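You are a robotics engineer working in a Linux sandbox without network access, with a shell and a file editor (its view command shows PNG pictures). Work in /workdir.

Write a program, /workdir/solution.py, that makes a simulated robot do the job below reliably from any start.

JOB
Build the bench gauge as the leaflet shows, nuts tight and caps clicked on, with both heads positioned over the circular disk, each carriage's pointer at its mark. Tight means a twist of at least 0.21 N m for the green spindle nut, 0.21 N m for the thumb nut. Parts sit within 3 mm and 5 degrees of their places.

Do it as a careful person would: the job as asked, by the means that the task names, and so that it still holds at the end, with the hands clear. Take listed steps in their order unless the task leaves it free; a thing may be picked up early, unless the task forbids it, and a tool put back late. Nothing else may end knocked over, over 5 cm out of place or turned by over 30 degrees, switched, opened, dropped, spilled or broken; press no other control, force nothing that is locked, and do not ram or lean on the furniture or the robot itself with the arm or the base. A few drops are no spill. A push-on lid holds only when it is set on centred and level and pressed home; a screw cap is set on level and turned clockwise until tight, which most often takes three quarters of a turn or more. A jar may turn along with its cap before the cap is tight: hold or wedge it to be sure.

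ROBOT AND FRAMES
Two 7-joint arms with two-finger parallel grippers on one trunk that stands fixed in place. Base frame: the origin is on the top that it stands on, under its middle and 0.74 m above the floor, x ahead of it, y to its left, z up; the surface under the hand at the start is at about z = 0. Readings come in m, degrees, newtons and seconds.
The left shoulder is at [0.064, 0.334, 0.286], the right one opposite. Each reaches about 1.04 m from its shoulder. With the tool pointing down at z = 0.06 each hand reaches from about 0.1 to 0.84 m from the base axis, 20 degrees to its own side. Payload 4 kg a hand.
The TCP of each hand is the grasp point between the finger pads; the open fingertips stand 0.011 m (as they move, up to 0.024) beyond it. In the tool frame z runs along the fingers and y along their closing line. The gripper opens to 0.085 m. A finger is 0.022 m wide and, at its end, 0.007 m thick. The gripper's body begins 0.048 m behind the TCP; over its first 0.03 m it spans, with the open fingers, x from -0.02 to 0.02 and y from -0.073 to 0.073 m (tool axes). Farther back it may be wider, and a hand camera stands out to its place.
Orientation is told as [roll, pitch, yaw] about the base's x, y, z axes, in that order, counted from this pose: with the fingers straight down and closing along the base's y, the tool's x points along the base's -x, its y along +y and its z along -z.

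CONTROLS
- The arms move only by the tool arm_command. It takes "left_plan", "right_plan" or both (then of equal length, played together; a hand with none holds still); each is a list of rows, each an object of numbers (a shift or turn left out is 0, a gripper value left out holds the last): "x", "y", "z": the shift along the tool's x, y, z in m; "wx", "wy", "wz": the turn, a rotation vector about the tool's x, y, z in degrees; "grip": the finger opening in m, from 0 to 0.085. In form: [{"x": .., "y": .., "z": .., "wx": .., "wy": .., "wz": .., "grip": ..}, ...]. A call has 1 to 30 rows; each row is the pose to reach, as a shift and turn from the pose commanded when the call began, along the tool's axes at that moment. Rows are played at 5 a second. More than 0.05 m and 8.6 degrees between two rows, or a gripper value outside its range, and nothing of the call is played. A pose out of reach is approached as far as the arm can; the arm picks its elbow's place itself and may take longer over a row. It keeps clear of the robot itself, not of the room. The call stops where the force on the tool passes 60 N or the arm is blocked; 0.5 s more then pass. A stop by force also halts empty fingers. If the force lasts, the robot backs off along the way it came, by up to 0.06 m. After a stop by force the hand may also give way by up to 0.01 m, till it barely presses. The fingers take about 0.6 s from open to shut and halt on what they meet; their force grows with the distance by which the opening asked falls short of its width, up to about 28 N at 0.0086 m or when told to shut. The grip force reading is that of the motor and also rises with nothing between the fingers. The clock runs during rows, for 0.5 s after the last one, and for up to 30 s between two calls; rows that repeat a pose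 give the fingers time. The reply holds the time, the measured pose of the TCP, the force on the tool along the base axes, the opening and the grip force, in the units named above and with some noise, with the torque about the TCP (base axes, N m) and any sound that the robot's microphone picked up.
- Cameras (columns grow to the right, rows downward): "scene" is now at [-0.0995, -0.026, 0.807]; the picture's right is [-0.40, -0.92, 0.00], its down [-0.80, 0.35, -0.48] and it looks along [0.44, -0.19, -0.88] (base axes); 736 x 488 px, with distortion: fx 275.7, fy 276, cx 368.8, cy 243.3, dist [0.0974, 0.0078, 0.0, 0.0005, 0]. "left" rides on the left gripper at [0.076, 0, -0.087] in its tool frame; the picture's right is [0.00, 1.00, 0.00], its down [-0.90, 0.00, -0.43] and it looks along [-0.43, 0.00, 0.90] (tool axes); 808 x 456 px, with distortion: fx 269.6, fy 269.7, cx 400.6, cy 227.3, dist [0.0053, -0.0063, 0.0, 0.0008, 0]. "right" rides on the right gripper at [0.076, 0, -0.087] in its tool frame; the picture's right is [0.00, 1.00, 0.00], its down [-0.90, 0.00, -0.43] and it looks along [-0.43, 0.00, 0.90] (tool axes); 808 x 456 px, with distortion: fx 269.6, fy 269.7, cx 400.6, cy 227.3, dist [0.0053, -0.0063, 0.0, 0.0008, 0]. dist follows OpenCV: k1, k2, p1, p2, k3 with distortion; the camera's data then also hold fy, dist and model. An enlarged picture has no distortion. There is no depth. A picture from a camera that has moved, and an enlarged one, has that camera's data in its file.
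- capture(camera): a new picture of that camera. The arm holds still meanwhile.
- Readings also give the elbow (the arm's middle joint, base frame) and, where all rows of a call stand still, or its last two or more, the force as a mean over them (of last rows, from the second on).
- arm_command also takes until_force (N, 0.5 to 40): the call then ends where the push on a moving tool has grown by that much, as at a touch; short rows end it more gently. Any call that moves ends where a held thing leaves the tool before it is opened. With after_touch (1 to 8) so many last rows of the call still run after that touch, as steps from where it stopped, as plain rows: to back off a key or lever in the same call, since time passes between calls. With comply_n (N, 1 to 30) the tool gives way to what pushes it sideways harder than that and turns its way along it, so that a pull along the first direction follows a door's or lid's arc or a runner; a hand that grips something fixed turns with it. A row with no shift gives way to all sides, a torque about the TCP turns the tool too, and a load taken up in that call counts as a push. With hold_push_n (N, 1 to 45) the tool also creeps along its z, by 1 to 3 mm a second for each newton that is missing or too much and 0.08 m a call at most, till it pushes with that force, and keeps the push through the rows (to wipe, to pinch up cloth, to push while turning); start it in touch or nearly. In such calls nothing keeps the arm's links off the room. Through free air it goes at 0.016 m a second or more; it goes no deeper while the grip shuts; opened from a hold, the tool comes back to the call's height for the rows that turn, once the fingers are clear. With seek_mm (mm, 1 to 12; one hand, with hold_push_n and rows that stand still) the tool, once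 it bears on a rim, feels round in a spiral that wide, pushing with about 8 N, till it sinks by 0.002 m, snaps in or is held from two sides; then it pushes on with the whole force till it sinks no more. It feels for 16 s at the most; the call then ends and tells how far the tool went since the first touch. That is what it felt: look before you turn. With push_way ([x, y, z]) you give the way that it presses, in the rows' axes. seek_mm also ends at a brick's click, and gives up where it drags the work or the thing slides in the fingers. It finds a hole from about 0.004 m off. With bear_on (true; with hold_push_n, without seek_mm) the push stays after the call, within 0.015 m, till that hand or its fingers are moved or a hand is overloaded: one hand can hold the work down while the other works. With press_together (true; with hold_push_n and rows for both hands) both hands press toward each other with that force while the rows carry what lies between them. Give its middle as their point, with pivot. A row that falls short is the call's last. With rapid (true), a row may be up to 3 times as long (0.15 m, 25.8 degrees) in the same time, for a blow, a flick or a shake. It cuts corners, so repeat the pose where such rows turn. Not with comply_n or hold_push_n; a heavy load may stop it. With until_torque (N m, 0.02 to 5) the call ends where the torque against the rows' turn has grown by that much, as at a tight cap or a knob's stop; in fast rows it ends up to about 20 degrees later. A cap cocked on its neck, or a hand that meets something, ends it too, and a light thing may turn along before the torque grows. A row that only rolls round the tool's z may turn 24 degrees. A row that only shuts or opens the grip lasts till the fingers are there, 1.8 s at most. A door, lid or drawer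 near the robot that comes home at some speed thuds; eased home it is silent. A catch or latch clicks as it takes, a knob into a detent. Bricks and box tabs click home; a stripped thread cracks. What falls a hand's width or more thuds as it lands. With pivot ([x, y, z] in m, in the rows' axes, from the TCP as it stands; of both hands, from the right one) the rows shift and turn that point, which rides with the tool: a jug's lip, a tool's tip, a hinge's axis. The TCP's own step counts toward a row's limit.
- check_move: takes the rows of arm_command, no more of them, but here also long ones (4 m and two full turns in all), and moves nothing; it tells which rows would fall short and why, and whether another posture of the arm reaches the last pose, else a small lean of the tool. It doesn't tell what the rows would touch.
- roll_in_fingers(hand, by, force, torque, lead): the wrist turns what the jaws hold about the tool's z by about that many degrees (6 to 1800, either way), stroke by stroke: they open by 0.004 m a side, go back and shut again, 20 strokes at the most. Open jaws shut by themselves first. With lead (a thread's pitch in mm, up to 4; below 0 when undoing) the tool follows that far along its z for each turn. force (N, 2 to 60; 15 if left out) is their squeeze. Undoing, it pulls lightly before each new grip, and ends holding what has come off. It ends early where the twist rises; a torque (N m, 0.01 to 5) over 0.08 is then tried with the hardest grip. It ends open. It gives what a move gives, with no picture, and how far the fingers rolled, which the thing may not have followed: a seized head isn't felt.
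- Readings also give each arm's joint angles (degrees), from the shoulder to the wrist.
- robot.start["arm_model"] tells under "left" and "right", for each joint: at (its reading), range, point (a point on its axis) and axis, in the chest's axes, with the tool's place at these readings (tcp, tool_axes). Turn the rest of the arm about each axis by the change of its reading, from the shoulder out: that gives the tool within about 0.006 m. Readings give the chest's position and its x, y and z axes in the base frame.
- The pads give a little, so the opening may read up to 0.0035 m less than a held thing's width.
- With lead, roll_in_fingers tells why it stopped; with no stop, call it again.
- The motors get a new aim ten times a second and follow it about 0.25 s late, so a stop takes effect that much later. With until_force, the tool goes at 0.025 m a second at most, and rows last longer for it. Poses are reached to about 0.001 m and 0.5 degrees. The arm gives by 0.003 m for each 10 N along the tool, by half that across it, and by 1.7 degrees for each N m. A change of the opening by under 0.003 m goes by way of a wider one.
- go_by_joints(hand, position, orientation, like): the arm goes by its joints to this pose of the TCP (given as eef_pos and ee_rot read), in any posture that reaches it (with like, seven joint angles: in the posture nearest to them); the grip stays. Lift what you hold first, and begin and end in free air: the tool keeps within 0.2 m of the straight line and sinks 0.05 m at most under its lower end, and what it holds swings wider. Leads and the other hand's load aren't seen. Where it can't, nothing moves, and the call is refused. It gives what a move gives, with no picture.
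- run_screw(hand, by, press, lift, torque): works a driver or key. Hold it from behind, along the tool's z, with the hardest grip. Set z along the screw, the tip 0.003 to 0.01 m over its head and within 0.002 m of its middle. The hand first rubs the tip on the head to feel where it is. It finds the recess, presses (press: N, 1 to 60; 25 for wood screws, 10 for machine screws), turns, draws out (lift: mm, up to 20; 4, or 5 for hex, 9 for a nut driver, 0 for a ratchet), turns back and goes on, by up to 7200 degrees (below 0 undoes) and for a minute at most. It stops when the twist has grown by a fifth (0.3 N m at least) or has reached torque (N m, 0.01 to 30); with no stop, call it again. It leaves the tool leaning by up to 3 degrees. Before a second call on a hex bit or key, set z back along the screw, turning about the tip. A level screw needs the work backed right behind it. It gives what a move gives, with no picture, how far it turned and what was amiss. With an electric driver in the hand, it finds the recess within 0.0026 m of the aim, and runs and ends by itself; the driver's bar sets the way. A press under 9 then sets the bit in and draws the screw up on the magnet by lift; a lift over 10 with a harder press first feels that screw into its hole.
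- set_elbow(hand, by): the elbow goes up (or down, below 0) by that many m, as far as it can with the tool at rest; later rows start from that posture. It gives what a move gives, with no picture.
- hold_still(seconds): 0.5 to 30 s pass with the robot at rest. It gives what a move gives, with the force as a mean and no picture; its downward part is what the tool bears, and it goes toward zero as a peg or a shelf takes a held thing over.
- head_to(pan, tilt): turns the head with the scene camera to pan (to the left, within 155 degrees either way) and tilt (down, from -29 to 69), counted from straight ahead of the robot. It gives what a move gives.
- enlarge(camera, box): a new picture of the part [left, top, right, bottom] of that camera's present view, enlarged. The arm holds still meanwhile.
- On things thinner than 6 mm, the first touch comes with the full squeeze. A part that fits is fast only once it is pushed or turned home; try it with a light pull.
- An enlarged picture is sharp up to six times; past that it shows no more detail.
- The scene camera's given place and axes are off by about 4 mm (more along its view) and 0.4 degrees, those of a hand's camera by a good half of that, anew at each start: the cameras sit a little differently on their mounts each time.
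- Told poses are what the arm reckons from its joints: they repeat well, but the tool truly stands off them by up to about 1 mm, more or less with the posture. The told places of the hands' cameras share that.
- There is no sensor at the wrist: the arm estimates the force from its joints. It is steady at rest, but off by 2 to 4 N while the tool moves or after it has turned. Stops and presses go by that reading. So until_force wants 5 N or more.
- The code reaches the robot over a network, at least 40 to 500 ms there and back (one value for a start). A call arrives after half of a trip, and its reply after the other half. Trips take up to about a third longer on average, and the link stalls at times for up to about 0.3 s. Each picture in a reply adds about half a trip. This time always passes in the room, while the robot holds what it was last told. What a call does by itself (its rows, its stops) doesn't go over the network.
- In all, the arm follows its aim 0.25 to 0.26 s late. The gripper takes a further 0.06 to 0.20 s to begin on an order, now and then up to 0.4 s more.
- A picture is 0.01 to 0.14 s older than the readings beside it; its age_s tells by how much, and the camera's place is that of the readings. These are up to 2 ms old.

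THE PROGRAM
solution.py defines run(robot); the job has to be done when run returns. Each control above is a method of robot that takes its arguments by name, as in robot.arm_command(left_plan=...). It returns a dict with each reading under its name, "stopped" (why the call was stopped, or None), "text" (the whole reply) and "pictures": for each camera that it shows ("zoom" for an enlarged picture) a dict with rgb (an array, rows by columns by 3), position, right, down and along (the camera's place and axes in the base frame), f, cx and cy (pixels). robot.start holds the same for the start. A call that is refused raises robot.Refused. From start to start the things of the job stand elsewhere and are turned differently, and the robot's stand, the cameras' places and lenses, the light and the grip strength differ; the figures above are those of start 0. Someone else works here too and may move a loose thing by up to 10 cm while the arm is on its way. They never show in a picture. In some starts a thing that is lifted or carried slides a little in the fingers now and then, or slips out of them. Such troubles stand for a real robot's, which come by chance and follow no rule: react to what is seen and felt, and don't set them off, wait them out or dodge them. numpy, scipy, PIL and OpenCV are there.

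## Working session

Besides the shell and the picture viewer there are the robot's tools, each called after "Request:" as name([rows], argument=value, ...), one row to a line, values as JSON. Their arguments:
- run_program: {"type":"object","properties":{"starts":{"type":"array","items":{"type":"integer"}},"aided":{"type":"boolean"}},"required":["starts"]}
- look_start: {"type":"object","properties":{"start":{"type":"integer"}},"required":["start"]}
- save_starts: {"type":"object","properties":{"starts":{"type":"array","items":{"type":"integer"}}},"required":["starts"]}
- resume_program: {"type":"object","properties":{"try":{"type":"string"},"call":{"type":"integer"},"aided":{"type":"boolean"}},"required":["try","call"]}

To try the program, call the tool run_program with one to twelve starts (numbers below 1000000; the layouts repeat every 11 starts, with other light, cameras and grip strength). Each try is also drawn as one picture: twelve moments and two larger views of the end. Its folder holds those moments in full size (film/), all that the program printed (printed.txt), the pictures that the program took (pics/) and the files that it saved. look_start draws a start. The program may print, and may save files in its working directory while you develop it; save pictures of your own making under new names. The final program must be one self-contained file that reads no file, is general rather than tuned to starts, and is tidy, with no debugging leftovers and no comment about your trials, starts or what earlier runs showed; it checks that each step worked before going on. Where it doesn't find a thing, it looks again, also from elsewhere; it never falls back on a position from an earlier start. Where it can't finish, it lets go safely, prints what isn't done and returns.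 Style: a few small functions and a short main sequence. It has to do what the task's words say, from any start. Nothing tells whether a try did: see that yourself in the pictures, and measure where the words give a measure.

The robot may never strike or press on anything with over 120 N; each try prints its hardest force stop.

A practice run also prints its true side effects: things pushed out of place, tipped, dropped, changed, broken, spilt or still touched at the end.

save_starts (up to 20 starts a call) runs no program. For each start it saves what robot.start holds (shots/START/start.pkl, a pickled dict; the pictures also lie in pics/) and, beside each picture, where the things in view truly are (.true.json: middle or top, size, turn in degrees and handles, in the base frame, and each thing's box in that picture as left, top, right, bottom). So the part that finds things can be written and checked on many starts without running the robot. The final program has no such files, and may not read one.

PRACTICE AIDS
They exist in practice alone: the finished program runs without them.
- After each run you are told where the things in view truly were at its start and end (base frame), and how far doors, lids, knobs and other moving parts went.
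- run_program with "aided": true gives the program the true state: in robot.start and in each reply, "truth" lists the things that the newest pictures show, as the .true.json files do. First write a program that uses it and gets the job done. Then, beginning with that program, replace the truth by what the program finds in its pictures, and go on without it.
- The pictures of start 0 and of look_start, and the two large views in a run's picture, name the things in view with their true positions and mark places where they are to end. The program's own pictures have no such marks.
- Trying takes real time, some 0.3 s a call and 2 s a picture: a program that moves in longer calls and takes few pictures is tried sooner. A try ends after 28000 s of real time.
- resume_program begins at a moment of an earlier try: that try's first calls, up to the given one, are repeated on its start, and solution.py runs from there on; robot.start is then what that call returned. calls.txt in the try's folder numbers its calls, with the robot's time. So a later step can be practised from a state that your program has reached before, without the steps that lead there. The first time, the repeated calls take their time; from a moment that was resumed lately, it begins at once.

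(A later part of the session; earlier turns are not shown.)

View /workdir/view/m.png

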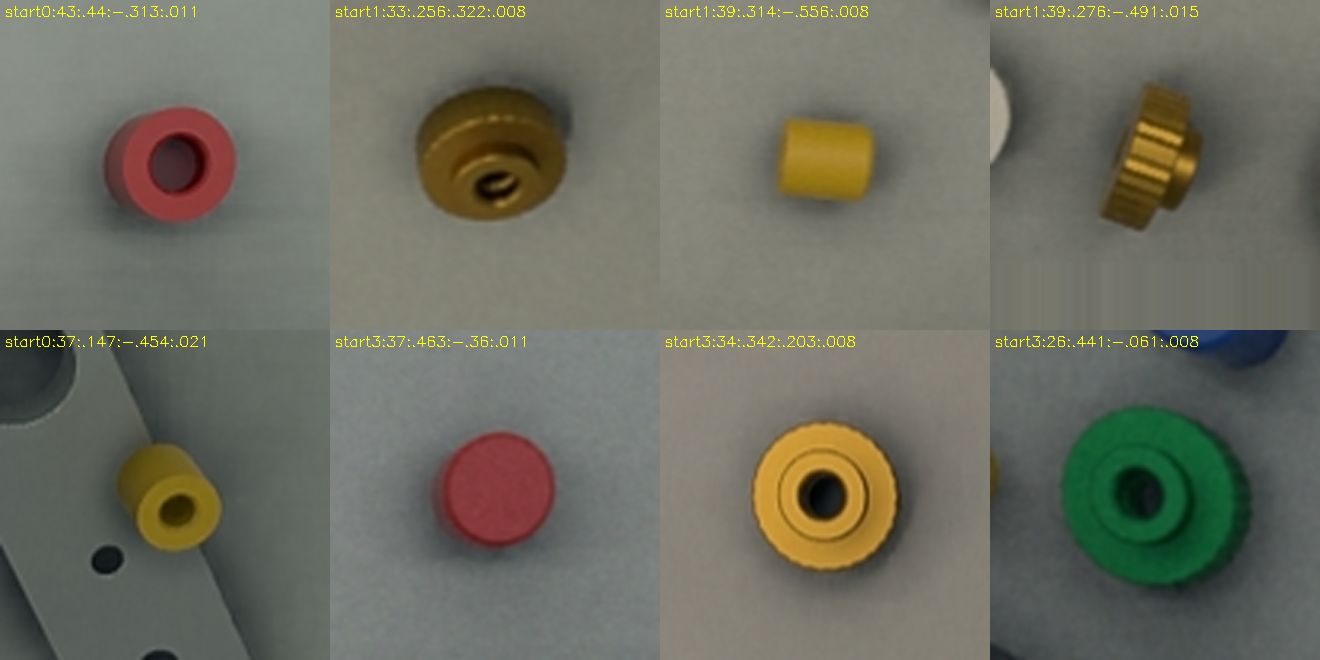

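```bash
cd /workdir; ls; wc -l dev/*.py; cat mk.sh
```

```text
C0.pkl
__pycache__
body.py
body2.py
body3.py
body4.py
body5.py
bodypts.pkl
crop.py
dev
ed.py
geo.py
hf.py
lg.sh
log.txt
lst.py
mk.sh
mont.py
off.py
old
pics
plan_test.py
prof.py
pt2.py
pt3.py
pt4.py
runs
shots
solution.py
start0
t.py
t1.py
t2.py
t3.py
t4.py
t5.py
t6.py
t7.py
tri.py
view
vv.py
  183 dev/a_head.py
  151 dev/b_view.py
  139 dev/c_parts.py
  217 dev/d_arm.py
   37 dev/dbg.py
  125 dev/e_ways.py
  111 dev/f_find.py
  243 dev/g_cell.py
  361 dev/h_hand.py
  272 dev/i_job.py
   29 dev/t_body.py
   15 dev/t_cal.py
   25 dev/t_drop.py
   33 dev/t_nut.py
   31 dev/t_probe.py
    8 dev/t_survey.py
 1980 total
#!/bin/bash
# mk.sh [extra files]: build solution.py
cd /workdir; cat dev/[a-k]_*.py "$@" > solution.py; python -m pyflakes solution.py 2>/dev/null | head; python -m py_compile solution.py && wc -l solution.py
```

```bash
cd /workdir; cat dev/a_head.py dev/b_view.py dev/c_parts.py
```

```text
"""Builds the bench gauge of the leaflet with two arms and their hand cameras."""
import re
from dataclasses import dataclass, field
from functools import lru_cache
from itertools import islice, product

import cv2
import numpy as np
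from scipy.ndimage import map_coordinates
from scipy.optimize import least_squares, minimize
from scipy.spatial.transform import Rotation

MM = 0.001
X, Y, UP = np.eye(3)
DOWN = np.diag([-1.0, 1.0, -1.0])       # tool axes with the fingers straight down
OPEN = 0.085


class Mishap(Exception):
    """Something went wrong that another try may put right."""


class Failed(Exception):
    """A step that could not be done."""


# ---------------------------------------------------------------- geometry

def vec(*values):
    return np.array(values, float)


def length(v):
    return float(np.linalg.norm(v))


def unit(v):
    return v / length(v)


def turn(axis, degrees):
    return Rotation.from_rotvec(np.radians(degrees) * np.asarray(axis, float)).as_matrix()


def swing_between(a, b):
    """The rotation vector, in degrees and in a's axes, that takes axes a to axes b."""
    return Rotation.from_matrix(a.T @ b).as_rotvec(degrees=True)


def angle_between(a, b):
    return float(np.degrees(np.arccos(np.clip(unit(a) @ unit(b), -1, 1))))


def heading(degrees):
    return vec(np.cos(np.radians(degrees)), np.sin(np.radians(degrees)), 0)


def bearing(v):
    return float(np.degrees(np.arctan2(v[1], v[0])))


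def wrap(angle, period=360.0):
    return (angle + period / 2) % period - period / 2


def apart(a, b):
    """Distance in plan view."""
    return float(np.hypot(a[0] - b[0], a[1] - b[1]))


def at_height(p, z):
    return vec(p[0], p[1], z)


@dataclass(eq=False)
class Pose:
    at: np.ndarray
    axes: np.ndarray = field(default_factory=lambda: np.eye(3))

    def __matmul__(self, other):
        return Pose(self.of(other.at), self.axes @ other.axes)

    def __add__(self, shift):
        return Pose(self.at + shift, self.axes)

    def of(self, points):
        return points @ self.axes.T + self.at

    def inverse(self):
        return Pose(-self.at @ self.axes, self.axes.T)

    def spun(self, degrees):
        return Pose(self.at, self.axes @ turn(UP, degrees))

    def backed(self, distance):
        return self + -distance * self.axes[:, 2]

    @property
    def tilt(self):
        return angle_between(self.axes[:, 2], UP)


def between(poses, step, swing):
    """Poses that lead from the first through the others, at most step and swing apart."""
    dense = []
    for a, b in zip(poses, poses[1:]):
        spin = swing_between(a.axes, b.axes)
        n = max(1, int(np.ceil(max(length(b.at - a.at) / step, length(spin) / swing))))
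        dense += [Pose(a.at + (b.at - a.at) * k / n, a.axes @ turn(spin, k / n)) for k in range(1, n + 1)]
    return dense


@dataclass(eq=False)
class Solid:
    """A box, or a drum round its z axis."""
    pose: Pose
    half: np.ndarray
    round: bool = False
    chamfers: tuple = (0.0, 0.0)        # of a drum's lower and upper edge, in mm

    def skin(self, spacing):
        """Points all over its surface."""
        ticks = [np.linspace(-1, 1, int(np.ceil(2 * h / spacing)) + 1) for h in self.half]
        points = np.array(list(product(*ticks)))
        points = points[np.abs(points).max(1) > 0.999]
        if self.round:
            flat = points[:, :2]
            flat *= (np.abs(flat).max(1) / np.maximum(np.linalg.norm(flat, axis=1), 1e-9))[:, None]
        return self.pose.of(points * self.half)


def block(x0, x1, y0, y1, z0, z1):
    """A box between bounds given in mm."""
    low, high = vec(x0, y0, z0) * MM, vec(x1, y1, z1) * MM
    return Solid(Pose((low + high) / 2), np.abs(high - low) / 2)


def drum(radius, z0, z1, x=0.0, y=0.0, chamfers=(0.0, 0.0)):
    """An upright cylinder, given in mm."""
    return Solid(Pose(vec(x, y, (z0 + z1) / 2) * MM), vec(radius, radius, (z1 - z0) / 2) * MM, True, chamfers)


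def placed(solids, pose):
    return [Solid(pose @ s.pose, s.half, s.round) for s in solids]


class Room:
    """A set of solids to measure distances to."""

    def __init__(self, solids):
        self.solids = list(solids)
        self.centres = np.array([s.pose.at for s in self.solids])[:, None]
        self.axes = np.array([s.pose.axes for s in self.solids])
        self.halves = np.array([s.half for s in self.solids])[:, None]
        self.round = np.array([s.round for s in self.solids])

    def __add__(self, solids):
        return Room(self.solids + solids)

    def distance(self, points):
        local = np.abs((points.reshape(-1, 3) - self.centres) @ self.axes)
        local[self.round, :, 0] = np.hypot(local[self.round, :, 0], local[self.round, :, 1])
        local[self.round, :, 1] = 0
        over = local - self.halves
        signed = np.sqrt((np.maximum(over, 0) ** 2).sum(-1)) + np.minimum(over.max(-1), 0)
        return signed.min(0).reshape(points.shape[:-1])

    def reach(self, starts, ends):
        """For each line from a start to its end, the share of it that runs free before it enters a solid."""
        origin = (starts - self.centres) @ self.axes
        way = (ends - starts) @ self.axes + 1e-12
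        half = self.halves - 0.2 * MM
        near, far = (-np.sign(way) * half - origin) / way, (np.sign(way) * half - origin) / way
        o, w, radius = origin[self.round, :, :2], way[self.round, :, :2], half[self.round, :, 0]
        closest = -(o * w).sum(-1) / (w * w).sum(-1)
        chord = (radius ** 2 - ((o + closest[..., None] * w) ** 2).sum(-1)) / (w * w).sum(-1)
        chord = np.where(chord > 0, np.sqrt(np.abs(chord)), -1)
        near[self.round, :, :2], far[self.round, :, :2] = (closest - chord)[..., None], (closest + chord)[..., None]
        enter, leave = near.max(-1), far.min(-1)
        return np.where((enter < leave) & (leave > 0), np.clip(enter, 0, 1), 1).min(0)

    def hides(self, points, eye):
        return self.reach(points + 0.002 * (eye - points), np.broadcast_to(eye, points.shape)) < 1


# ---------------------------------------------------------------- pictures

HUES = {"red": (357, 16, 0.40), "yellow": (43, 15, 0.45), "green": (145, 25, 0.5), "blue": (220, 13, 0.36)}


class View:
    """An enlarged picture with its camera, corrected by the mount error and arm bias that were calibrated."""

    def __init__(self, picture, fix=np.zeros(6), bias=np.zeros(3), hand=()):
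        self.picture, self.rgb, self.hand = picture, picture["rgb"], list(hand)
        axes = np.array([picture["right"], picture["down"], picture["along"]], float).T
        self.origin = np.array(picture["position"], float) + axes @ fix[:3] - bias
        self.axes = axes @ Rotation.from_rotvec(fix[3:]).as_matrix()
        self.f, self.middle = picture["f"], vec(picture["cx"], picture["cy"])
        self.cache = {}

    def pixel(self, points):
        local = (points - self.origin) @ self.axes
        return local[..., :2] / np.maximum(local[..., 2:], 1e-3) * self.f + self.middle

    def on_level(self, pixels, z):
        rays = np.insert((pixels - self.middle) / self.f, 2, 1, axis=-1) @ self.axes.T
        return self.origin + rays * (z - self.origin[2]) / np.minimum(rays[..., 2:], -1e-3)

    def shows(self, points, margin=2):
        uv = self.pixel(points)
        return np.all((uv >= margin) & (uv < np.array(self.rgb.shape[1::-1]) - margin), axis=-1)

    def grain(self, point):
        """The size of a pixel at a point."""
        return length(point - self.origin) / self.f

    def sample(self, image, points):
        return map_coordinates(image, self.pixel(points).T[::-1], output=float, order=1)

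    def mask(self, colour):
        """Where the picture has a colour; "plain" is none of the strong ones, and not black."""
        if colour not in self.cache:
            soft = cv2.GaussianBlur(self.rgb.astype(np.float32), (0, 0), 0.8)
            hue, saturation, value = cv2.split(cv2.cvtColor(soft, cv2.COLOR_RGB2HSV))
            if colour == "plain":
                mask = (saturation < 0.35) & (value > 0.55 * np.percentile(value, 80))
            elif colour == "dark":
                mask = value < 0.75 * np.percentile(value, 90)
            else:
                middle, spread, least = HUES[colour]
                mask = (np.abs(wrap(hue - middle)) < spread) & (saturation > least) & (value > 22)
            self.cache[colour] = mask.astype(np.uint8)
        return self.cache[colour]

    def blobs(self, colour):
        """The middle pixel and the area of each patch of a colour, the largest first."""
        _, _, stats, middles = cv2.connectedComponentsWithStats(self.mask(colour))
        return sorted(zip(middles[1:], stats[1:, cv2.CC_STAT_AREA]), key=lambda blob: -blob[1])

    def plan(self, centre, half, step):
        """The picture redrawn as a plan of the level through centre, and that plan's grid of points."""
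        ticks = np.arange(-round(half / step), round(half / step) + 1) * step
        grid = centre + np.stack([*np.meshgrid(ticks, ticks), np.zeros((len(ticks),) * 2)], -1)
        source = cv2.GaussianBlur(self.rgb, (0, 0), max(0.4 * step / self.grain(centre), 0.3))
        uv = self.pixel(grid).astype(np.float32)
        return cv2.remap(source, uv, None, cv2.INTER_LINEAR, borderMode=cv2.BORDER_REPLICATE), grid

    def edges(self, blur):
        if blur not in self.cache:
            self.cache[blur] = cv2.split(edge_field(self.rgb, blur))
        return self.cache[blur]


def edge_field(rgb, blur):
    """Edges as (cos, sin) of twice their normal's angle; near 1 long on any clear edge, whatever its contrast."""
    image = cv2.GaussianBlur(np.log(rgb.astype(np.float32) + 12), (0, 0), blur)
    gx, gy = (cv2.Sobel(image, cv2.CV_32F, *order, scale=blur / 8) for order in ((1, 0), (0, 1)))
    doubled = np.stack([(gx * gx - gy * gy).sum(-1), (2 * gx * gy).sum(-1)], -1)
    power = np.linalg.norm(doubled, axis=-1)
    nearby = cv2.dilate(power, np.ones((2 * round(1.2 * blur) + 1,) * 2, np.uint8))
    return doubled / (nearby + float(np.clip(6 * np.median(power), 1.5e-4, 1e-3)))[..., None]


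def circle(radius, z, x=0.0, y=0.0):
    """An outline, given in mm: rows of a point and the direction of the edge there."""
    a = np.linspace(0, 2 * np.pi, int(np.clip(4 * radius, 20, 72)), endpoint=False)
    return np.c_[(x + radius * np.cos(a)) * MM, (y + radius * np.sin(a)) * MM, 0 * a + z * MM,
                 -np.sin(a), np.cos(a), 0 * a]


def line(a, b):
    a, b = np.asarray(a, float), np.asarray(b, float)
    count = int(np.clip(length(b - a) / 1.6, 2, 24))
    return np.c_[np.linspace(a, b, count + 2)[1:-1] * MM, np.tile(unit(b - a), (count, 1))]


def polygon(corners, z):
    return np.vstack([line((*a, z), (*b, z)) for a, b in zip(corners, [*corners[1:], corners[0]])])


def moved(outline, pose):
    return np.c_[pose.of(outline[:, :3]), outline[:, 3:] @ pose.axes.T]


def agreement(view, outline, blur):
    """How well the picture has edges along an outline that run its way (-1 to 1)."""
    along = view.pixel(outline[:, :3] + 1e-4 * outline[:, 3:]) - view.pixel(outline[:, :3])
    twice = 2 * np.arctan2(along[:, 1], along[:, 0])
    cos, sin = (view.sample(image, outline[:, :3]) for image in view.edges(blur))
    return float(np.mean(-cos * np.cos(twice) - sin * np.sin(twice)))


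def search(view, outlines, centre, half, count=1):
    """Slide outlines over the level through centre: the best matches, as (index of the outline, shift)."""
    flats = [[view.on_level(view.pixel(o[:, :3] + k * o[:, 3:]), centre[2]) - centre for k in (0, 1e-4)]
             for o in outlines]
    extent = max(np.abs(points).max() for points, _ in flats)
    step = max(view.grain(centre), extent / 70, half / 250)
    size = int(extent / step) + 2
    image, grid = view.plan(centre, half + size * step, step)
    edges = edge_field(image, 1.0) * view.shows(grid)[..., None].astype(np.float32)
    scores = []
    for points, ahead in flats:
        twice = 2 * np.arctan2(*(ahead - points).T[1::-1])
        template = np.zeros((2 * size + 1, 2 * size + 1, 2), np.float32)
        np.add.at(template, tuple(np.round(points / step).astype(int).T[1::-1] + size),
                  -np.c_[np.cos(twice), np.sin(twice)] / len(points))
        scores.append(cv2.matchTemplate(edges, template, cv2.TM_CCORR))
    best, which, found = np.max(scores, 0), np.argmax(scores, 0), []
    for _ in range(count):
        row, col = np.unravel_index(best.argmax(), best.shape)
        found.append((which[row, col], grid[row + size, col + size] - centre))
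        cv2.circle(best, (int(col), int(row)), max(size // 2, 3), -1.0, -1)
    return found


def refine(views, outlines, pose, moves, pivot, blurs=(2.6, 1.2)):
    """Shift and turn a pose by the given moves (rows of m and degrees) till its outlines lie best on the edges."""
    def changed(x):
        shift, spin = np.split(x @ moves, 2)
        return Pose(pivot + shift, turn(spin, 1)) @ (pose + -pivot)

    def misfit(x, blur):
        now = changed(x)
        return -np.mean([agreement(view, moved(outline, now), blur) for view, outline in zip(views, outlines)])

    x = np.zeros(len(moves))
    for blur in blurs:
        simplex = x + np.vstack([0 * x, np.eye(len(x))]) * blur / 2
        result = minimize(misfit, x, (blur,), method="Nelder-Mead",
                          options=dict(initial_simplex=simplex, xatol=0.04, fatol=2e-3, maxfev=100 * len(x)))
        x = result.x
    return changed(x), -float(result.fun)


# ---------------------------------------------------------------- the things of the job

@dataclass(eq=False)
class Kind:
    """What a thing looks like and how it is held, in its own frame: z along its axis, the origin at its foot."""
    name: str
    solids: list
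    marks: list                     # edges that the solids do not have
    colour: str
    paint: np.ndarray               # an outline whose points have that colour
    count: int = 1
    width: float = 0.0              # between the fingers
    tips: tuple = ()                # heights for the fingertips, the best first
    period: float = 0.0             # degrees after which it looks the same again; 0 if round
    spots: tuple = (0.0,)           # places along its x where it can be gripped
    straight: bool = False          # has to be held along its axis to be fitted
    printed: bool = False           # has no edges but its marks
    gain: float = 1.0               # on its score, where many of its edges are faint
    rests_on: tuple = ()            # (tilt, height of the foot) for each way in which it can lie tipped over

    def __post_init__(self):
        self.skin = np.vstack([solid.skin(12 * MM) for solid in self.solids])
        self.height = self.skin[:, 2].max()
        self.middle = self.paint[:, 2].mean() * UP
        self.radius = np.hypot(*self.skin.T[:2]).max()

    def outline(self, eye):
        """Its edges, with those that a drum has only for an eye at that place in its frame."""
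        rows = list(self.marks)
        for solid in () if self.printed else self.solids:
            (x, y, z), (a, b, c) = solid.pose.at / MM, solid.half / MM
            if solid.round:
                low, high = z - c + solid.chamfers[0], z + c - solid.chamfers[1]
                rims = {(a - solid.chamfers[0], z - c), (a, low), (a, high), (a - solid.chamfers[1], z + c)}
                rows += [circle(*rim, x, y) for rim in sorted(rims)]
                sight = eye / MM - (x, y, 0)
                if np.hypot(*sight[:2]) > 1.2 * a:
                    spread = np.degrees(np.arccos(a / np.hypot(*sight[:2])))
                    flanks = [a * heading(bearing(sight) + side * spread) + (x, y, 0) for side in (-1, 1)]
                    rows += [line(p + low * UP, p + high * UP) for p in flanks]
            else:
                corners = [(x - a, y - b), (x + a, y - b), (x + a, y + b), (x - a, y + b)]
                rows += [polygon(corners, z - c), polygon(corners, z + c)]
        return np.vstack(rows)


def washer(name, radius, height, bore, colour, boss=0, **more):
    """A ring, on a narrower boss if it is a nut."""
    body = [drum(radius, boss, height, chamfers=(0, 0.55))] + [drum(9, 0, boss)] * (boss > 0)
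    return Kind(name, body, [circle(bore + 1, height)], colour,
                circle((radius + bore) / 2, height), width=2 * radius * MM, **more)


def plug(name, radius, height, colour, **more):
    return Kind(name, [drum(radius, 0, height, chamfers=(0, 1.2))], [], colour,
                np.vstack([circle(radius / 2, height), circle(radius, height / 2)]), width=2 * radius * MM,
                rests_on=((90, radius * MM), (180, height * MM)), **more)


def head(name, radius, top, band, colour, **more):
    """A shank with a pointed foot, a body with a band of colour, and a pin for the cap."""
    solids = [drum(10.8, 0, 61.5, chamfers=(6, 0)), drum(radius, 61.5, top, chamfers=(0, 1)),
              drum(5, top, top + PEG, chamfers=(0, 1))]
    return Kind(name, solids, [circle(radius + 0.1, z) for z in band], colour, circle(radius, np.mean(band)),
                width=2 * radius * MM, gain=1.25, **more)


PEG = 8                                 # the length of a head's pin, in mm
PIN_BEARINGS, PIN_RADIUS = (0, 120, 240), 48.5
PINS = [PIN_RADIUS * heading(a)[:2] for a in PIN_BEARINGS]

RING = washer("spacer ring", 24, 10, 13.5, "yellow", tips=(2,), rests_on=((90, 0.024),))
TURNTABLE = Kind("turntable", [drum(62, 0, 10), drum(21.7, 10, 28), *(drum(3, 10, 19, *p) for p in PINS)],
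                 [circle(61.7, 10), circle(21.7, 28), polygon([16.3 * heading(a)[:2] for a in PIN_BEARINGS], 28),
                  *(circle(2.6, 19, *p)[::2] for p in PINS)],
                 "plain", circle(35, 10), width=0.0435, tips=(13,), period=120, printed=True, gain=1.15)
REST = plug("disk rest", 8, 18, "yellow", count=3, tips=(5, 9))
DISK = Kind("disk", [drum(60, 0, 4), drum(16, 4, 20)], [circle(4.7, 20), circle(54.3, 4), circle(52.2, 4)],
            "dark", circle(11, 20), width=0.032, tips=(8,))
COLLAR = washer("clamp collar", 16, 10, 4.4, "plain", tips=(2,), rests_on=((90, 0.016),))
GREEN_NUT = washer("green spindle nut", 16.3, 15, 4.2, "green", boss=4.5, tips=(5,), straight=True, rests_on=((90, 0.0163),))
BRACKET = Kind("head bracket", [block(-58.5, 58.5, -18, 18, 0, 12)],
               [circle(11.5, 12, 40.8), circle(3.5, 12, -6.1), circle(4.6, 12, -34.7)], "plain", circle(8, 12, 12),
               count=2, width=0.036, tips=(2,), period=360, spots=(-0.01, 0.015, -0.035, 0.04))
THUMB_NUT = washer("thumb nut", 14.8, 15, 4.2, "yellow", boss=4.5, count=2, tips=(5,), straight=True, rests_on=((90, 0.0148),))
SENSOR_HEAD = head("sensor head", 22, 90, (69.9, 76.9), "blue", tips=(67, 75, 80), rests_on=((78.3, 0.009),))
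ARM_HEAD = head("arm head", 16, 102, (69, 77.6), "red", tips=(75, 83, 67), rests_on=((85, 0.010),))
FILTER_CAP = plug("filter cap", 11, 22, "blue", tips=(6, 10), straight=True)
LAMP_CAP = plug("lamp cap", 11, 22, "red", tips=(6, 10), straight=True)
HEADS, CAPS = (SENSOR_HEAD, ARM_HEAD), (FILTER_CAP, LAMP_CAP)
LOOSE = (RING, TURNTABLE, REST, DISK, COLLAR, GREEN_NUT, BRACKET, THUMB_NUT, *HEADS, *CAPS)

RACK = Kind("rack", [block(-62.5, 62.5, -26, 26, 0, 72)], [circle(12, 72, -34.6), circle(12, 72, 34.6)],
            "dark", circle(10, 72), period=180)

# The gauge's frame has its origin on the bench under the spindle, and x away from the bridge.
FLANGE = Kind("flange", [drum(27.3, 28, 40)], [], "plain", circle(22, 40))
STAND = [drum(13, 40, 77), drum(4, 77, 117.5),
         block(-124, 73, -190, 190, 0, 28), block(-116, -76, -175, 175, 101, 140), block(-157, -117, -180, 180, 141, 148.5),
         *(block(-120, -72, side * 140, side * 180, 0, 150) for side in (-1, 1)),
         *(block(-58, -34, side * 190, side * 212, 0, 7) for side in (-1, 1))]
RAIL = -0.076                           # the x of the carriages' studs
SIDES = {"blue": 1, "red": -1}
CARRIAGES = {colour: Kind(colour + " carriage", [block(-35, 42.5, -24.7, 24.7, 145, 154), drum(4, 154, 175), drum(3, 154, 164, 29)],
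                          [line((-35, side * 7.5, 152), (-57.5, 0, 152)) for side in (-1, 1)], colour,
                          np.vstack([line((-32, y, 154), (32, y, 154)) for y in (-21.5, 21.5)]),
                          width=0.05, tips=(147,), period=360, gain=1.15) for colour in SIDES}
MARKS = {colour: Kind(colour + " mark", [block(-78, -58, -8, 8, 149.1, 149.2)],
                      [polygon([(-78, -7.9), (-78, 7.9), (-58, 0)], 149.2)], colour, circle(2, 149.2, -71), printed=True)
         for colour in SIDES}


def shoulders(radius, bottom):
    return [drum(radius, bottom, 650, 64, y) for y in (334, -334)]


BENCH = vec(-0.10, -0.84), vec(0.53, 0.42)          # corners of the area where things may lie
SURROUNDINGS = [block(-900, 900, -1500, 1500, -200, 0),                             # the bench
                drum(52, 0, 120), drum(20, 0, 900),                                 # the trunk
                *shoulders(39, 0), *shoulders(45, 27), *shoulders(51, 38), *shoulders(64, 220),
                block(-200, 40, -880, -420, 0, 280)]                                # the leaflet's easel


@dataclass(eq=False)
class Thing:
    kind: Kind
    pose: Pose
    score: float = 1.0
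    fitted: bool = False

    @property
    def solids(self):
        return placed(self.kind.solids, self.pose)

    @property
    def middle(self):
        return self.pose.of(self.kind.middle)
```

```bash
cd /workdir; cat dev/f_find.py dev/g_cell.py
```

```text
# ---------------------------------------------------------------- finding things in pictures

SURE = 0.40                             # the least score of a thing that is really there
SLIDES = np.array([[MM, 0, 0, 0, 0, 0], [0, MM, 0, 0, 0, 0]])
RISE = np.array([[0, 0, MM, 0, 0, 0]])
SPIN = np.array([[0, 0, 0, 0, 0, 1.5]])


def in_sight(rows, kind, pose, view, room):
    """Those rows of a thing's outline that the view shows, and their share of all that face the camera."""
    points = pose.of(rows[:, :3])
    facing = ~Room(placed(kind.solids, pose)).hides(points, view.origin)
    free = facing & view.shows(points) & ~(room + view.hand).hides(points, view.origin)
    return rows[free], free.sum() / max(facing.sum(), 1)


def outline_in(view, kind, pose, room):
    return in_sight(kind.outline(pose.inverse().of(view.origin)), kind, pose, view, room)


def fit(kind, pose, views, room, moves):
    """The thing near a pose that suits the views best, scored by its edges, its colour and how much is seen."""
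    for blurs in ((4.0, 2.0), (1.2,)):
        sights = [(view, *outline_in(view, kind, pose, room)) for view in views]
        sights = [sight for sight in sights if sight[2] > 0.2]
        if not sights:
            return Thing(kind, pose, 0.0)
        seeing, outlines, shares = zip(*sights)
        scale = np.mean([view.grain(pose.at) for view in seeing]) / MM
        pose, score = refine(seeing, outlines, pose, moves * scale, pose.of(kind.middle), blurs)
    paint = np.concatenate([view.sample(view.mask(kind.colour), pose.of(in_sight(kind.paint, kind, pose, view, room)[0][:, :3]))
                            for view in seeing])
    coloured = paint.mean() if len(paint) else 0.5
    return Thing(kind, pose, kind.gain * score * min(1, 0.3 + coloured) * min(1, max(shares) / 0.55))


def attitudes(kind, tipped):
    """The poses in which a thing may rest on a level surface at the origin."""
    if not tipped:
        return [Pose(np.zeros(3)).spun(yaw) for yaw in np.arange(0, kind.period or 1, 4)]
    return [Pose(foot * UP, turn(UP, yaw) @ turn(Y, tilt)) for tilt, foot in kind.rests_on
            for yaw in range(0, 1 if tilt == 180 else 360, 10)]


def level_moves(kind, pose):
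    return np.vstack([SLIDES, SPIN]) if kind.period or 30 < pose.tilt < 150 else SLIDES


def match(kind, poses, view, room, half):
    """The best fit among some poses of a thing, each free to slide by half."""
    outlines = [moved(in_sight(kind.outline(p.inverse().of(view.origin)), kind, p, view, room)[0], p) for p in poses]
    usable = [k for k, outline in enumerate(outlines) if len(outline) > max(0.5 * max(map(len, outlines)), 15)]
    if not usable:
        return Thing(kind, poses[0], 0.0)
    (k, shift), = search(view, [outlines[k] for k in usable], poses[usable[0]].of(kind.middle), half)
    pose = poses[usable[k]] + shift
    return fit(kind, pose, [view], room, level_moves(kind, pose))


def match_at(kind, pixel, ground, view, room, tipped=False):
    """The best fit of a thing that rests at the height of ground with its middle seen near a pixel."""
    poses = [pose + (view.on_level(pixel, ground + pose.of(kind.middle)[2]) - pose.of(kind.middle))
             for pose in attitudes(kind, tipped)]
    return match(kind, poses, view, room, 6 * MM + 0.5 * min(kind.radius, 0.025))


def grounds(view, pixel, room):
    """The heights of the level surfaces on which something seen at a pixel may rest."""
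    end = view.on_level(pixel, -0.01)
    hit = view.origin + room.reach(view.origin[None], end[None])[0] * (end - view.origin)
    return [0.0, hit[2]] if hit[2] > 5 * MM and room.distance(hit + 3 * MM * UP) > 2 * MM else [0.0]


def on_bench(point):
    return bool(np.all((point[:2] > BENCH[0]) & (point[:2] < BENCH[1])))


def leads(kind, view, centre, half, ground=0.0):
    """Pixels at which a kind of thing may be: patches of its colour, or else places with the edges of its top."""
    if kind.colour in HUES:
        area = np.prod(np.ptp(kind.paint[:, :2], axis=0)) / view.grain(centre) ** 2
        pixels = [pixel for pixel, size in view.blobs(kind.colour) if 0.03 * area < size < 9 * area]
    else:
        rows = kind.outline(UP)
        top = rows[np.abs(rows[:, 2] - kind.middle[2]) < 0.1 * MM]
        poses = [pose + at_height(centre, ground) for pose in attitudes(kind, False)]
        middle = poses[0].of(kind.middle)
        pixels = [view.pixel(middle + shift)
                  for _, shift in search(view, [moved(top, pose) for pose in poses], middle, half, kind.count + 2)]
    return [pixel for pixel in pixels if on_bench(view.on_level(pixel, ground + kind.middle[2]))]


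def sightings(kind, view, room, centre, half):
    """All things of a kind that a view seems to show."""
    found = []
    for pixel in leads(kind, view, centre, half):
        for ground in grounds(view, pixel, room):
            found.append(match_at(kind, pixel, ground, view, room))
            if kind.rests_on and found[-1].score < 0.6:
                found.append(match_at(kind, pixel, ground, view, room, tipped=True))
    return [thing for thing in found if thing.score > SURE + 0.08 * (thing.pose.tilt > 30)]


def overlap(a, b):
    """Whether two sightings claim the same place; a head may hang in the rack."""
    if RACK in (a.kind, b.kind) and {a.kind, b.kind} & set(HEADS):
        return False
    return any(Room(one.solids).distance(other.pose.of(other.kind.skin * 0.8 + 0.2 * other.kind.middle)).min() < -1 * MM
               for one, other in ((a, b), (b, a))) or length(a.middle - b.middle) < 8 * MM


# ---------------------------------------------------------------- the work cell

SURVEY = {"right": [(0.42, -0.30), (0.40, -0.60), (0.17, -0.60), (0.11, -0.38), (0.08, -0.17)],
          "left": [(0.42, 0.06), (0.17, 0.10)]}


class Cell:
    """The two arms and all that is known about the bench."""

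    def __init__(self, robot):
        self.arms = {side: Arm(robot, side) for side in ("right", "left")}
        self.gauge = None
        self.things = []
        self.last_seen = {}                 # for each kind, where one of it went missing

    def room(self, without=()):
        """All solids, less those of some things."""
        stand = placed(STAND + FLANGE.solids, self.gauge) if self.gauge else []
        return Room(SURROUNDINGS + stand + [s for thing in self.things if thing not in without for s in thing.solids])

    def bare(self):
        """The solids of the bench and of the gauge as far as it is built."""
        return self.room([thing for thing in self.things if not thing.fitted])

    def all(self, kind):
        return [thing for thing in self.things if thing.kind is kind]

    def rise(self, arm):
        """Bring the hand to the travelling height; where no way is clear, feel the way up while righting it."""
        if arm.pose.at[2] > HIGH - 0.03:
            return
        steep = arm.aim.tilt < 155
        for way in islice(ascents(arm, arm.aim, arm.width, self.room(), (0, 0.5, 1) if steep else (0,)), 6):
            if not steep or arm.reaches(way[1:]):
                arm.follow([*way[1:], way[-1]], step=0.09, swing=16.0, rapid=True)
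                break
        for share in (0.3, 0.6, 1):
            if arm.pose.at[2] < HIGH - 0.03:
                clear = righted(arm.aim.backed(0.02), share / 2) + 0.03 * UP
                arm.follow([clear, overhead(arm, righted(clear, share))], step=0.01, swing=4.0, until_force=15)
        if arm.pose.at[2] < HIGH - 0.03:
            raise Mishap(f"the {arm.side} arm cannot rise")

    def leap(self, arm, pose):
        """Rise and go by the joints; where the robot finds no way, by way of a place ahead of the shoulder."""
        self.rise(arm)
        try:
            arm.jump(pose)
        except Mishap:
            arm.go([Pose(at_height(arm.chain.shoulder, 0.4) + 0.36 * unit(at_height(arm.aim.at - arm.chain.shoulder, 0)),
                         arm.aim.axes)])
            arm.jump(pose)

    def park(self, arm):
        if not arm.parked:
            outward = 50 * np.sign(arm.chain.shoulder[1])
            self.leap(arm, Pose(at_height(arm.chain.shoulder, 0.38) + 0.36 * heading(outward), tool(outward + 180)))
            arm.parked = True

    def travel(self, arm, way, opening):
        """Bring an empty hand down a way that begins at the travelling height."""
        for other in self.arms.values():
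            if other is not arm:
                self.park(other)
        arm.parked = False
        goal, room = way[-1], self.room()
        near = length(goal.at - arm.aim.at) < 0.35 and length(swing_between(arm.aim.axes, goal.axes)) < 65
        near = near and abs(arm.reading("joint angles")[2]) < 20 and arm.spares_wall([goal], REAR + 0.05)
        if near and passable(arm, [arm.aim, goal], OPEN, room, 12 * MM):
            return arm.hurry([goal], opening)
        self.leap(arm, way[0])
        if not arm.reaches(way[1:]):
            raise Mishap(f"the {arm.side} arm cannot come down there")
        arm.hurry(way[1:], opening)

    def view(self, point, back, span, arms=None, unlike=()):
        """A picture of a point, from back above it, by the first of the arms that finds a place to see it from."""
        for arm in arms or sorted(self.arms.values(), key=lambda a: apart(a.chain.shoulder, point) + 0.25 * a.parked):
            ways = viewpoints(arm, point, back, self.bare(), OPEN, unlike)
            for way in islice((way for way in ways if passable(arm, way, OPEN, self.room())), 3):
                try:
                    self.travel(arm, way, OPEN)
                    return arm.look(point, span)
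                except Mishap as mishap:
                    print(mishap)
        return None

    def admit(self, found):
        """Take the best sightings as things, as far as any of their kinds are missing."""
        for thing in sorted(found, key=lambda t: -t.score):
            if len(self.all(thing.kind)) < thing.kind.count and not any(overlap(thing, known) for known in self.things):
                self.things.append(thing)

    def lose(self, thing, place):
        self.things.remove(thing)
        self.last_seen[thing.kind] = place

    def missing(self, kinds):
        return [kind for kind in kinds if len(self.all(kind)) < kind.count]


def find_gauge(cell):
    """Place the gauge roughly by its two carriages."""
    found = []
    for point in (vec(0.27, -0.22, 0), vec(0.3, -0.5, 0), vec(0.3, 0.05, 0), vec(0.36, -0.25, 0), vec(0.18, -0.2, 0)):
        view = cell.view(point, 0.38, 0.45, [cell.arms["right"]])
        for kind in CARRIAGES.values() if view else ():
            found += [thing for thing in sightings(kind, view, cell.bare(), point, 0.3)]
        if {thing.kind for thing in found} == set(CARRIAGES.values()):
            cell.admit(found)
            blue, red = (cell.all(CARRIAGES[colour])[0] for colour in ("blue", "red"))
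            blue.fitted = red.fitted = True
            rail = Pose((blue.pose.at + red.pose.at) / 2).spun(bearing(blue.pose.at - red.pose.at) - 90)
            cell.gauge = Pose(rail.of(-RAIL * X), rail.axes)
            return
    raise Failed("the gauge was not found")


def calibration_ways(arm, flange, room):
    """Poses all round the spindle, near and far, leaning toward the arm as far as its reach asks."""
    toward = bearing(flange - arm.chain.shoulder)
    for yaw, back in ((90, 0.26), (90, 0.15), (180, 0.15), (180, 0.26), (270, 0.26), (270, 0.15)):
        for tip in (0, -10, 10, -20, 20, -30):
            pose = Pose(flange, turn(heading(toward + 90), tip) @ tool(toward + yaw)).backed(back)
            way = passable(arm, [pose], OPEN, room, 10 * MM) and ascent(arm, pose, OPEN, room)
            if way:
                yield way[::-1]
                break


def finger_sights(arm):
    """Corners of the open fingers, with the pixels at which the camera sees them."""
    edges = finger_edges()
    view = arm.look(arm.pose.of(edges[:, :3].mean(0)), 0.085)
    hand = Pose(view.origin, view.axes) @ CAMERA.inverse()
    guesses = (hand @ Pose(vec(*shift) * MM) for shift in product(range(-6, 7), range(-6, 7), range(-9, 10, 2)))
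    guess = max(guesses, key=lambda pose: agreement(view, moved(edges, pose), 4.0))
    seen, score = refine([view], [edges], guess, np.diag([0.15 * MM] * 3 + [0.25] * 3), guess.of(edges[:, :3].mean(0)),
                         (2.6, 1.2, 1.2))
    corners = np.array(list(product(*zip(edges[:, :3].min(0), edges[:, :3].max(0)))))
    log('fingers', round(score, 2), hand.inverse().of(seen.at) / MM, swing_between(hand.axes, seen.axes))
    return [(view, view.pixel(seen.of(corner)), hand.of(corner)) for corner in corners] if score > 0.6 else []


def calibrate(cell, arm):
    """Find the error of a camera's mount, and where its arm reckons the spindle, from the flange and the fingers."""
    flanges, fingers, pose, half = [], [], cell.gauge, 0.05
    room = Room(SURROUNDINGS + placed(STAND[2:], cell.gauge))
    for way in calibration_ways(arm, cell.gauge.of(FLANGE.middle), cell.room()):
        cell.travel(arm, way, OPEN)
        fingers = fingers or finger_sights(arm)
        view = arm.look(pose.of(FLANGE.middle), 0.07 + 2 * half)
        near = match(FLANGE, [pose], view, room, half)
        flange = fit(FLANGE, near.pose, [view], room + placed(STAND[:2], near.pose), np.vstack([SLIDES, 3 * RISE]))
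        log('flange', show(flange))
        if flange.score > SURE:
            flanges.append((view, view.pixel(flange.middle)))
            pose, half = Pose(at_height(near.pose.at, 0), pose.axes), 0.012

    def misfit(x):
        sights = [(*sight, 0.2 * MM) for sight in fingers] + [(*sight, x[6:], 0.3 * MM) for sight in flanges]
        seen = [(View(view.picture, x[:6]).pixel(point) - pixel) * view.grain(point) / doubt
                for view, pixel, point, doubt in sights]
        return np.r_[np.ravel(seen), x[:3] / (2.5 * MM), x[3:6] / 0.0045, (x[8] - FLANGE.height) / (0.7 * MM)]

    if len(flanges) < 4:
        raise Failed(f"the {arm.side} camera did not see the spindle often enough")
    result = least_squares(misfit, np.r_[np.zeros(6), pose.of(FLANGE.middle)], x_scale=MM, loss="soft_l1")
    arm.fix = result.x[:6]
    return at_height(result.x[6:], 0)


def survey(cell, side, eyes):
    """Look over one arm's part of the bench, from other places than before; returns what is seen."""
    found = []
    for place in SURVEY[side]:
        point = vec(*place, 0)
        view = cell.view(point, 0.32, 0.36, [cell.arms[side]], eyes.setdefault(place, []))
        if view:
            eyes[place].append(view.origin)
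            for kind in cell.missing((*LOOSE, RACK)):
                found += sightings(kind, view, cell.bare(), point, 0.27)
    return found


def take_stock(cell):
    """Find the gauge, calibrate both cameras on it, and find the parts."""
    find_gauge(cell)
    right, left = cell.arms["right"], cell.arms["left"]
    cell.gauge = Pose(calibrate(cell, right), cell.gauge.axes)
    eyes = {}
    found = survey(cell, "right", eyes)
    left.bias = calibrate(cell, left) - cell.gauge.at
    left.aim = left.aim + -left.bias
    cell.admit(found + survey(cell, "left", eyes))
    for side in ("left", "right") * 2:
        if cell.missing(LOOSE):
            cell.admit(survey(cell, side, eyes))


def hunt(cell, kind):
    """Look for a missing thing: round the place where it was last, and then all over the bench."""
    wanted = len(cell.all(kind)) + 1
    if kind in cell.last_seen:
        above = at_height(cell.last_seen[kind], 0.5)
        place = above - cell.room().reach(above[None], above[None] - 0.6 * UP)[0] * 0.6 * UP
        eyes = []
        while len(eyes) < 3 and len(cell.all(kind)) < wanted:
            view = cell.view(place, 0.26, 0.28, unlike=eyes)
            if view is None:
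                break
            eyes.append(view.origin)
            cell.admit(sightings(kind, view, cell.room(), place, 0.2))
    eyes = {}
    for side in ("right", "left") * 2:
        if len(cell.all(kind)) < wanted:
            cell.admit(survey(cell, side, eyes))
    if len(cell.all(kind)) < wanted:
        raise Failed(f"the {kind.name} was not found")


def measure(cell, thing, views=()):
    """A thing's whole pose, with its height and tilt, from two sides."""
    kind, views, room = thing.kind, list(views), cell.room([thing])
    middle = thing.pose.of(kind.height / 2 * UP)
    while len(views) < 2:
        view = cell.view(middle, 0.13 + kind.height / 2, 0.05 + max(kind.height, 2 * kind.radius),
                         unlike=[v.origin for v in views] or [middle + UP])
        if view is None:
            break
        views.append(view)
    if not views:
        raise Mishap(f"there is no place to see the {kind.name} from")
    tilts = np.c_[np.zeros((2, 3)), thing.pose.axes.T[:2] * 0.08 / max(kind.height, 2 * kind.radius)]
    moves = np.vstack([SLIDES, RISE, tilts, SPIN][:3 + bool(kind.period)])
    starts = [match(kind, [thing.pose + z * UP], views[0], room, 0.012).pose for z in (0, 0.006, 0.012, -0.006)]
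    found = max((fit(kind, start, views, room, moves) for start in starts), key=lambda found: found.score)
    if found.pose.tilt < 4 and found.pose.at[2] < 4 * MM:
        standing = Pose(at_height(found.middle, 0)).spun(bearing(found.pose.axes[:, 0]))
        return fit(kind, standing, views, room, level_moves(kind, standing))
    return found
```

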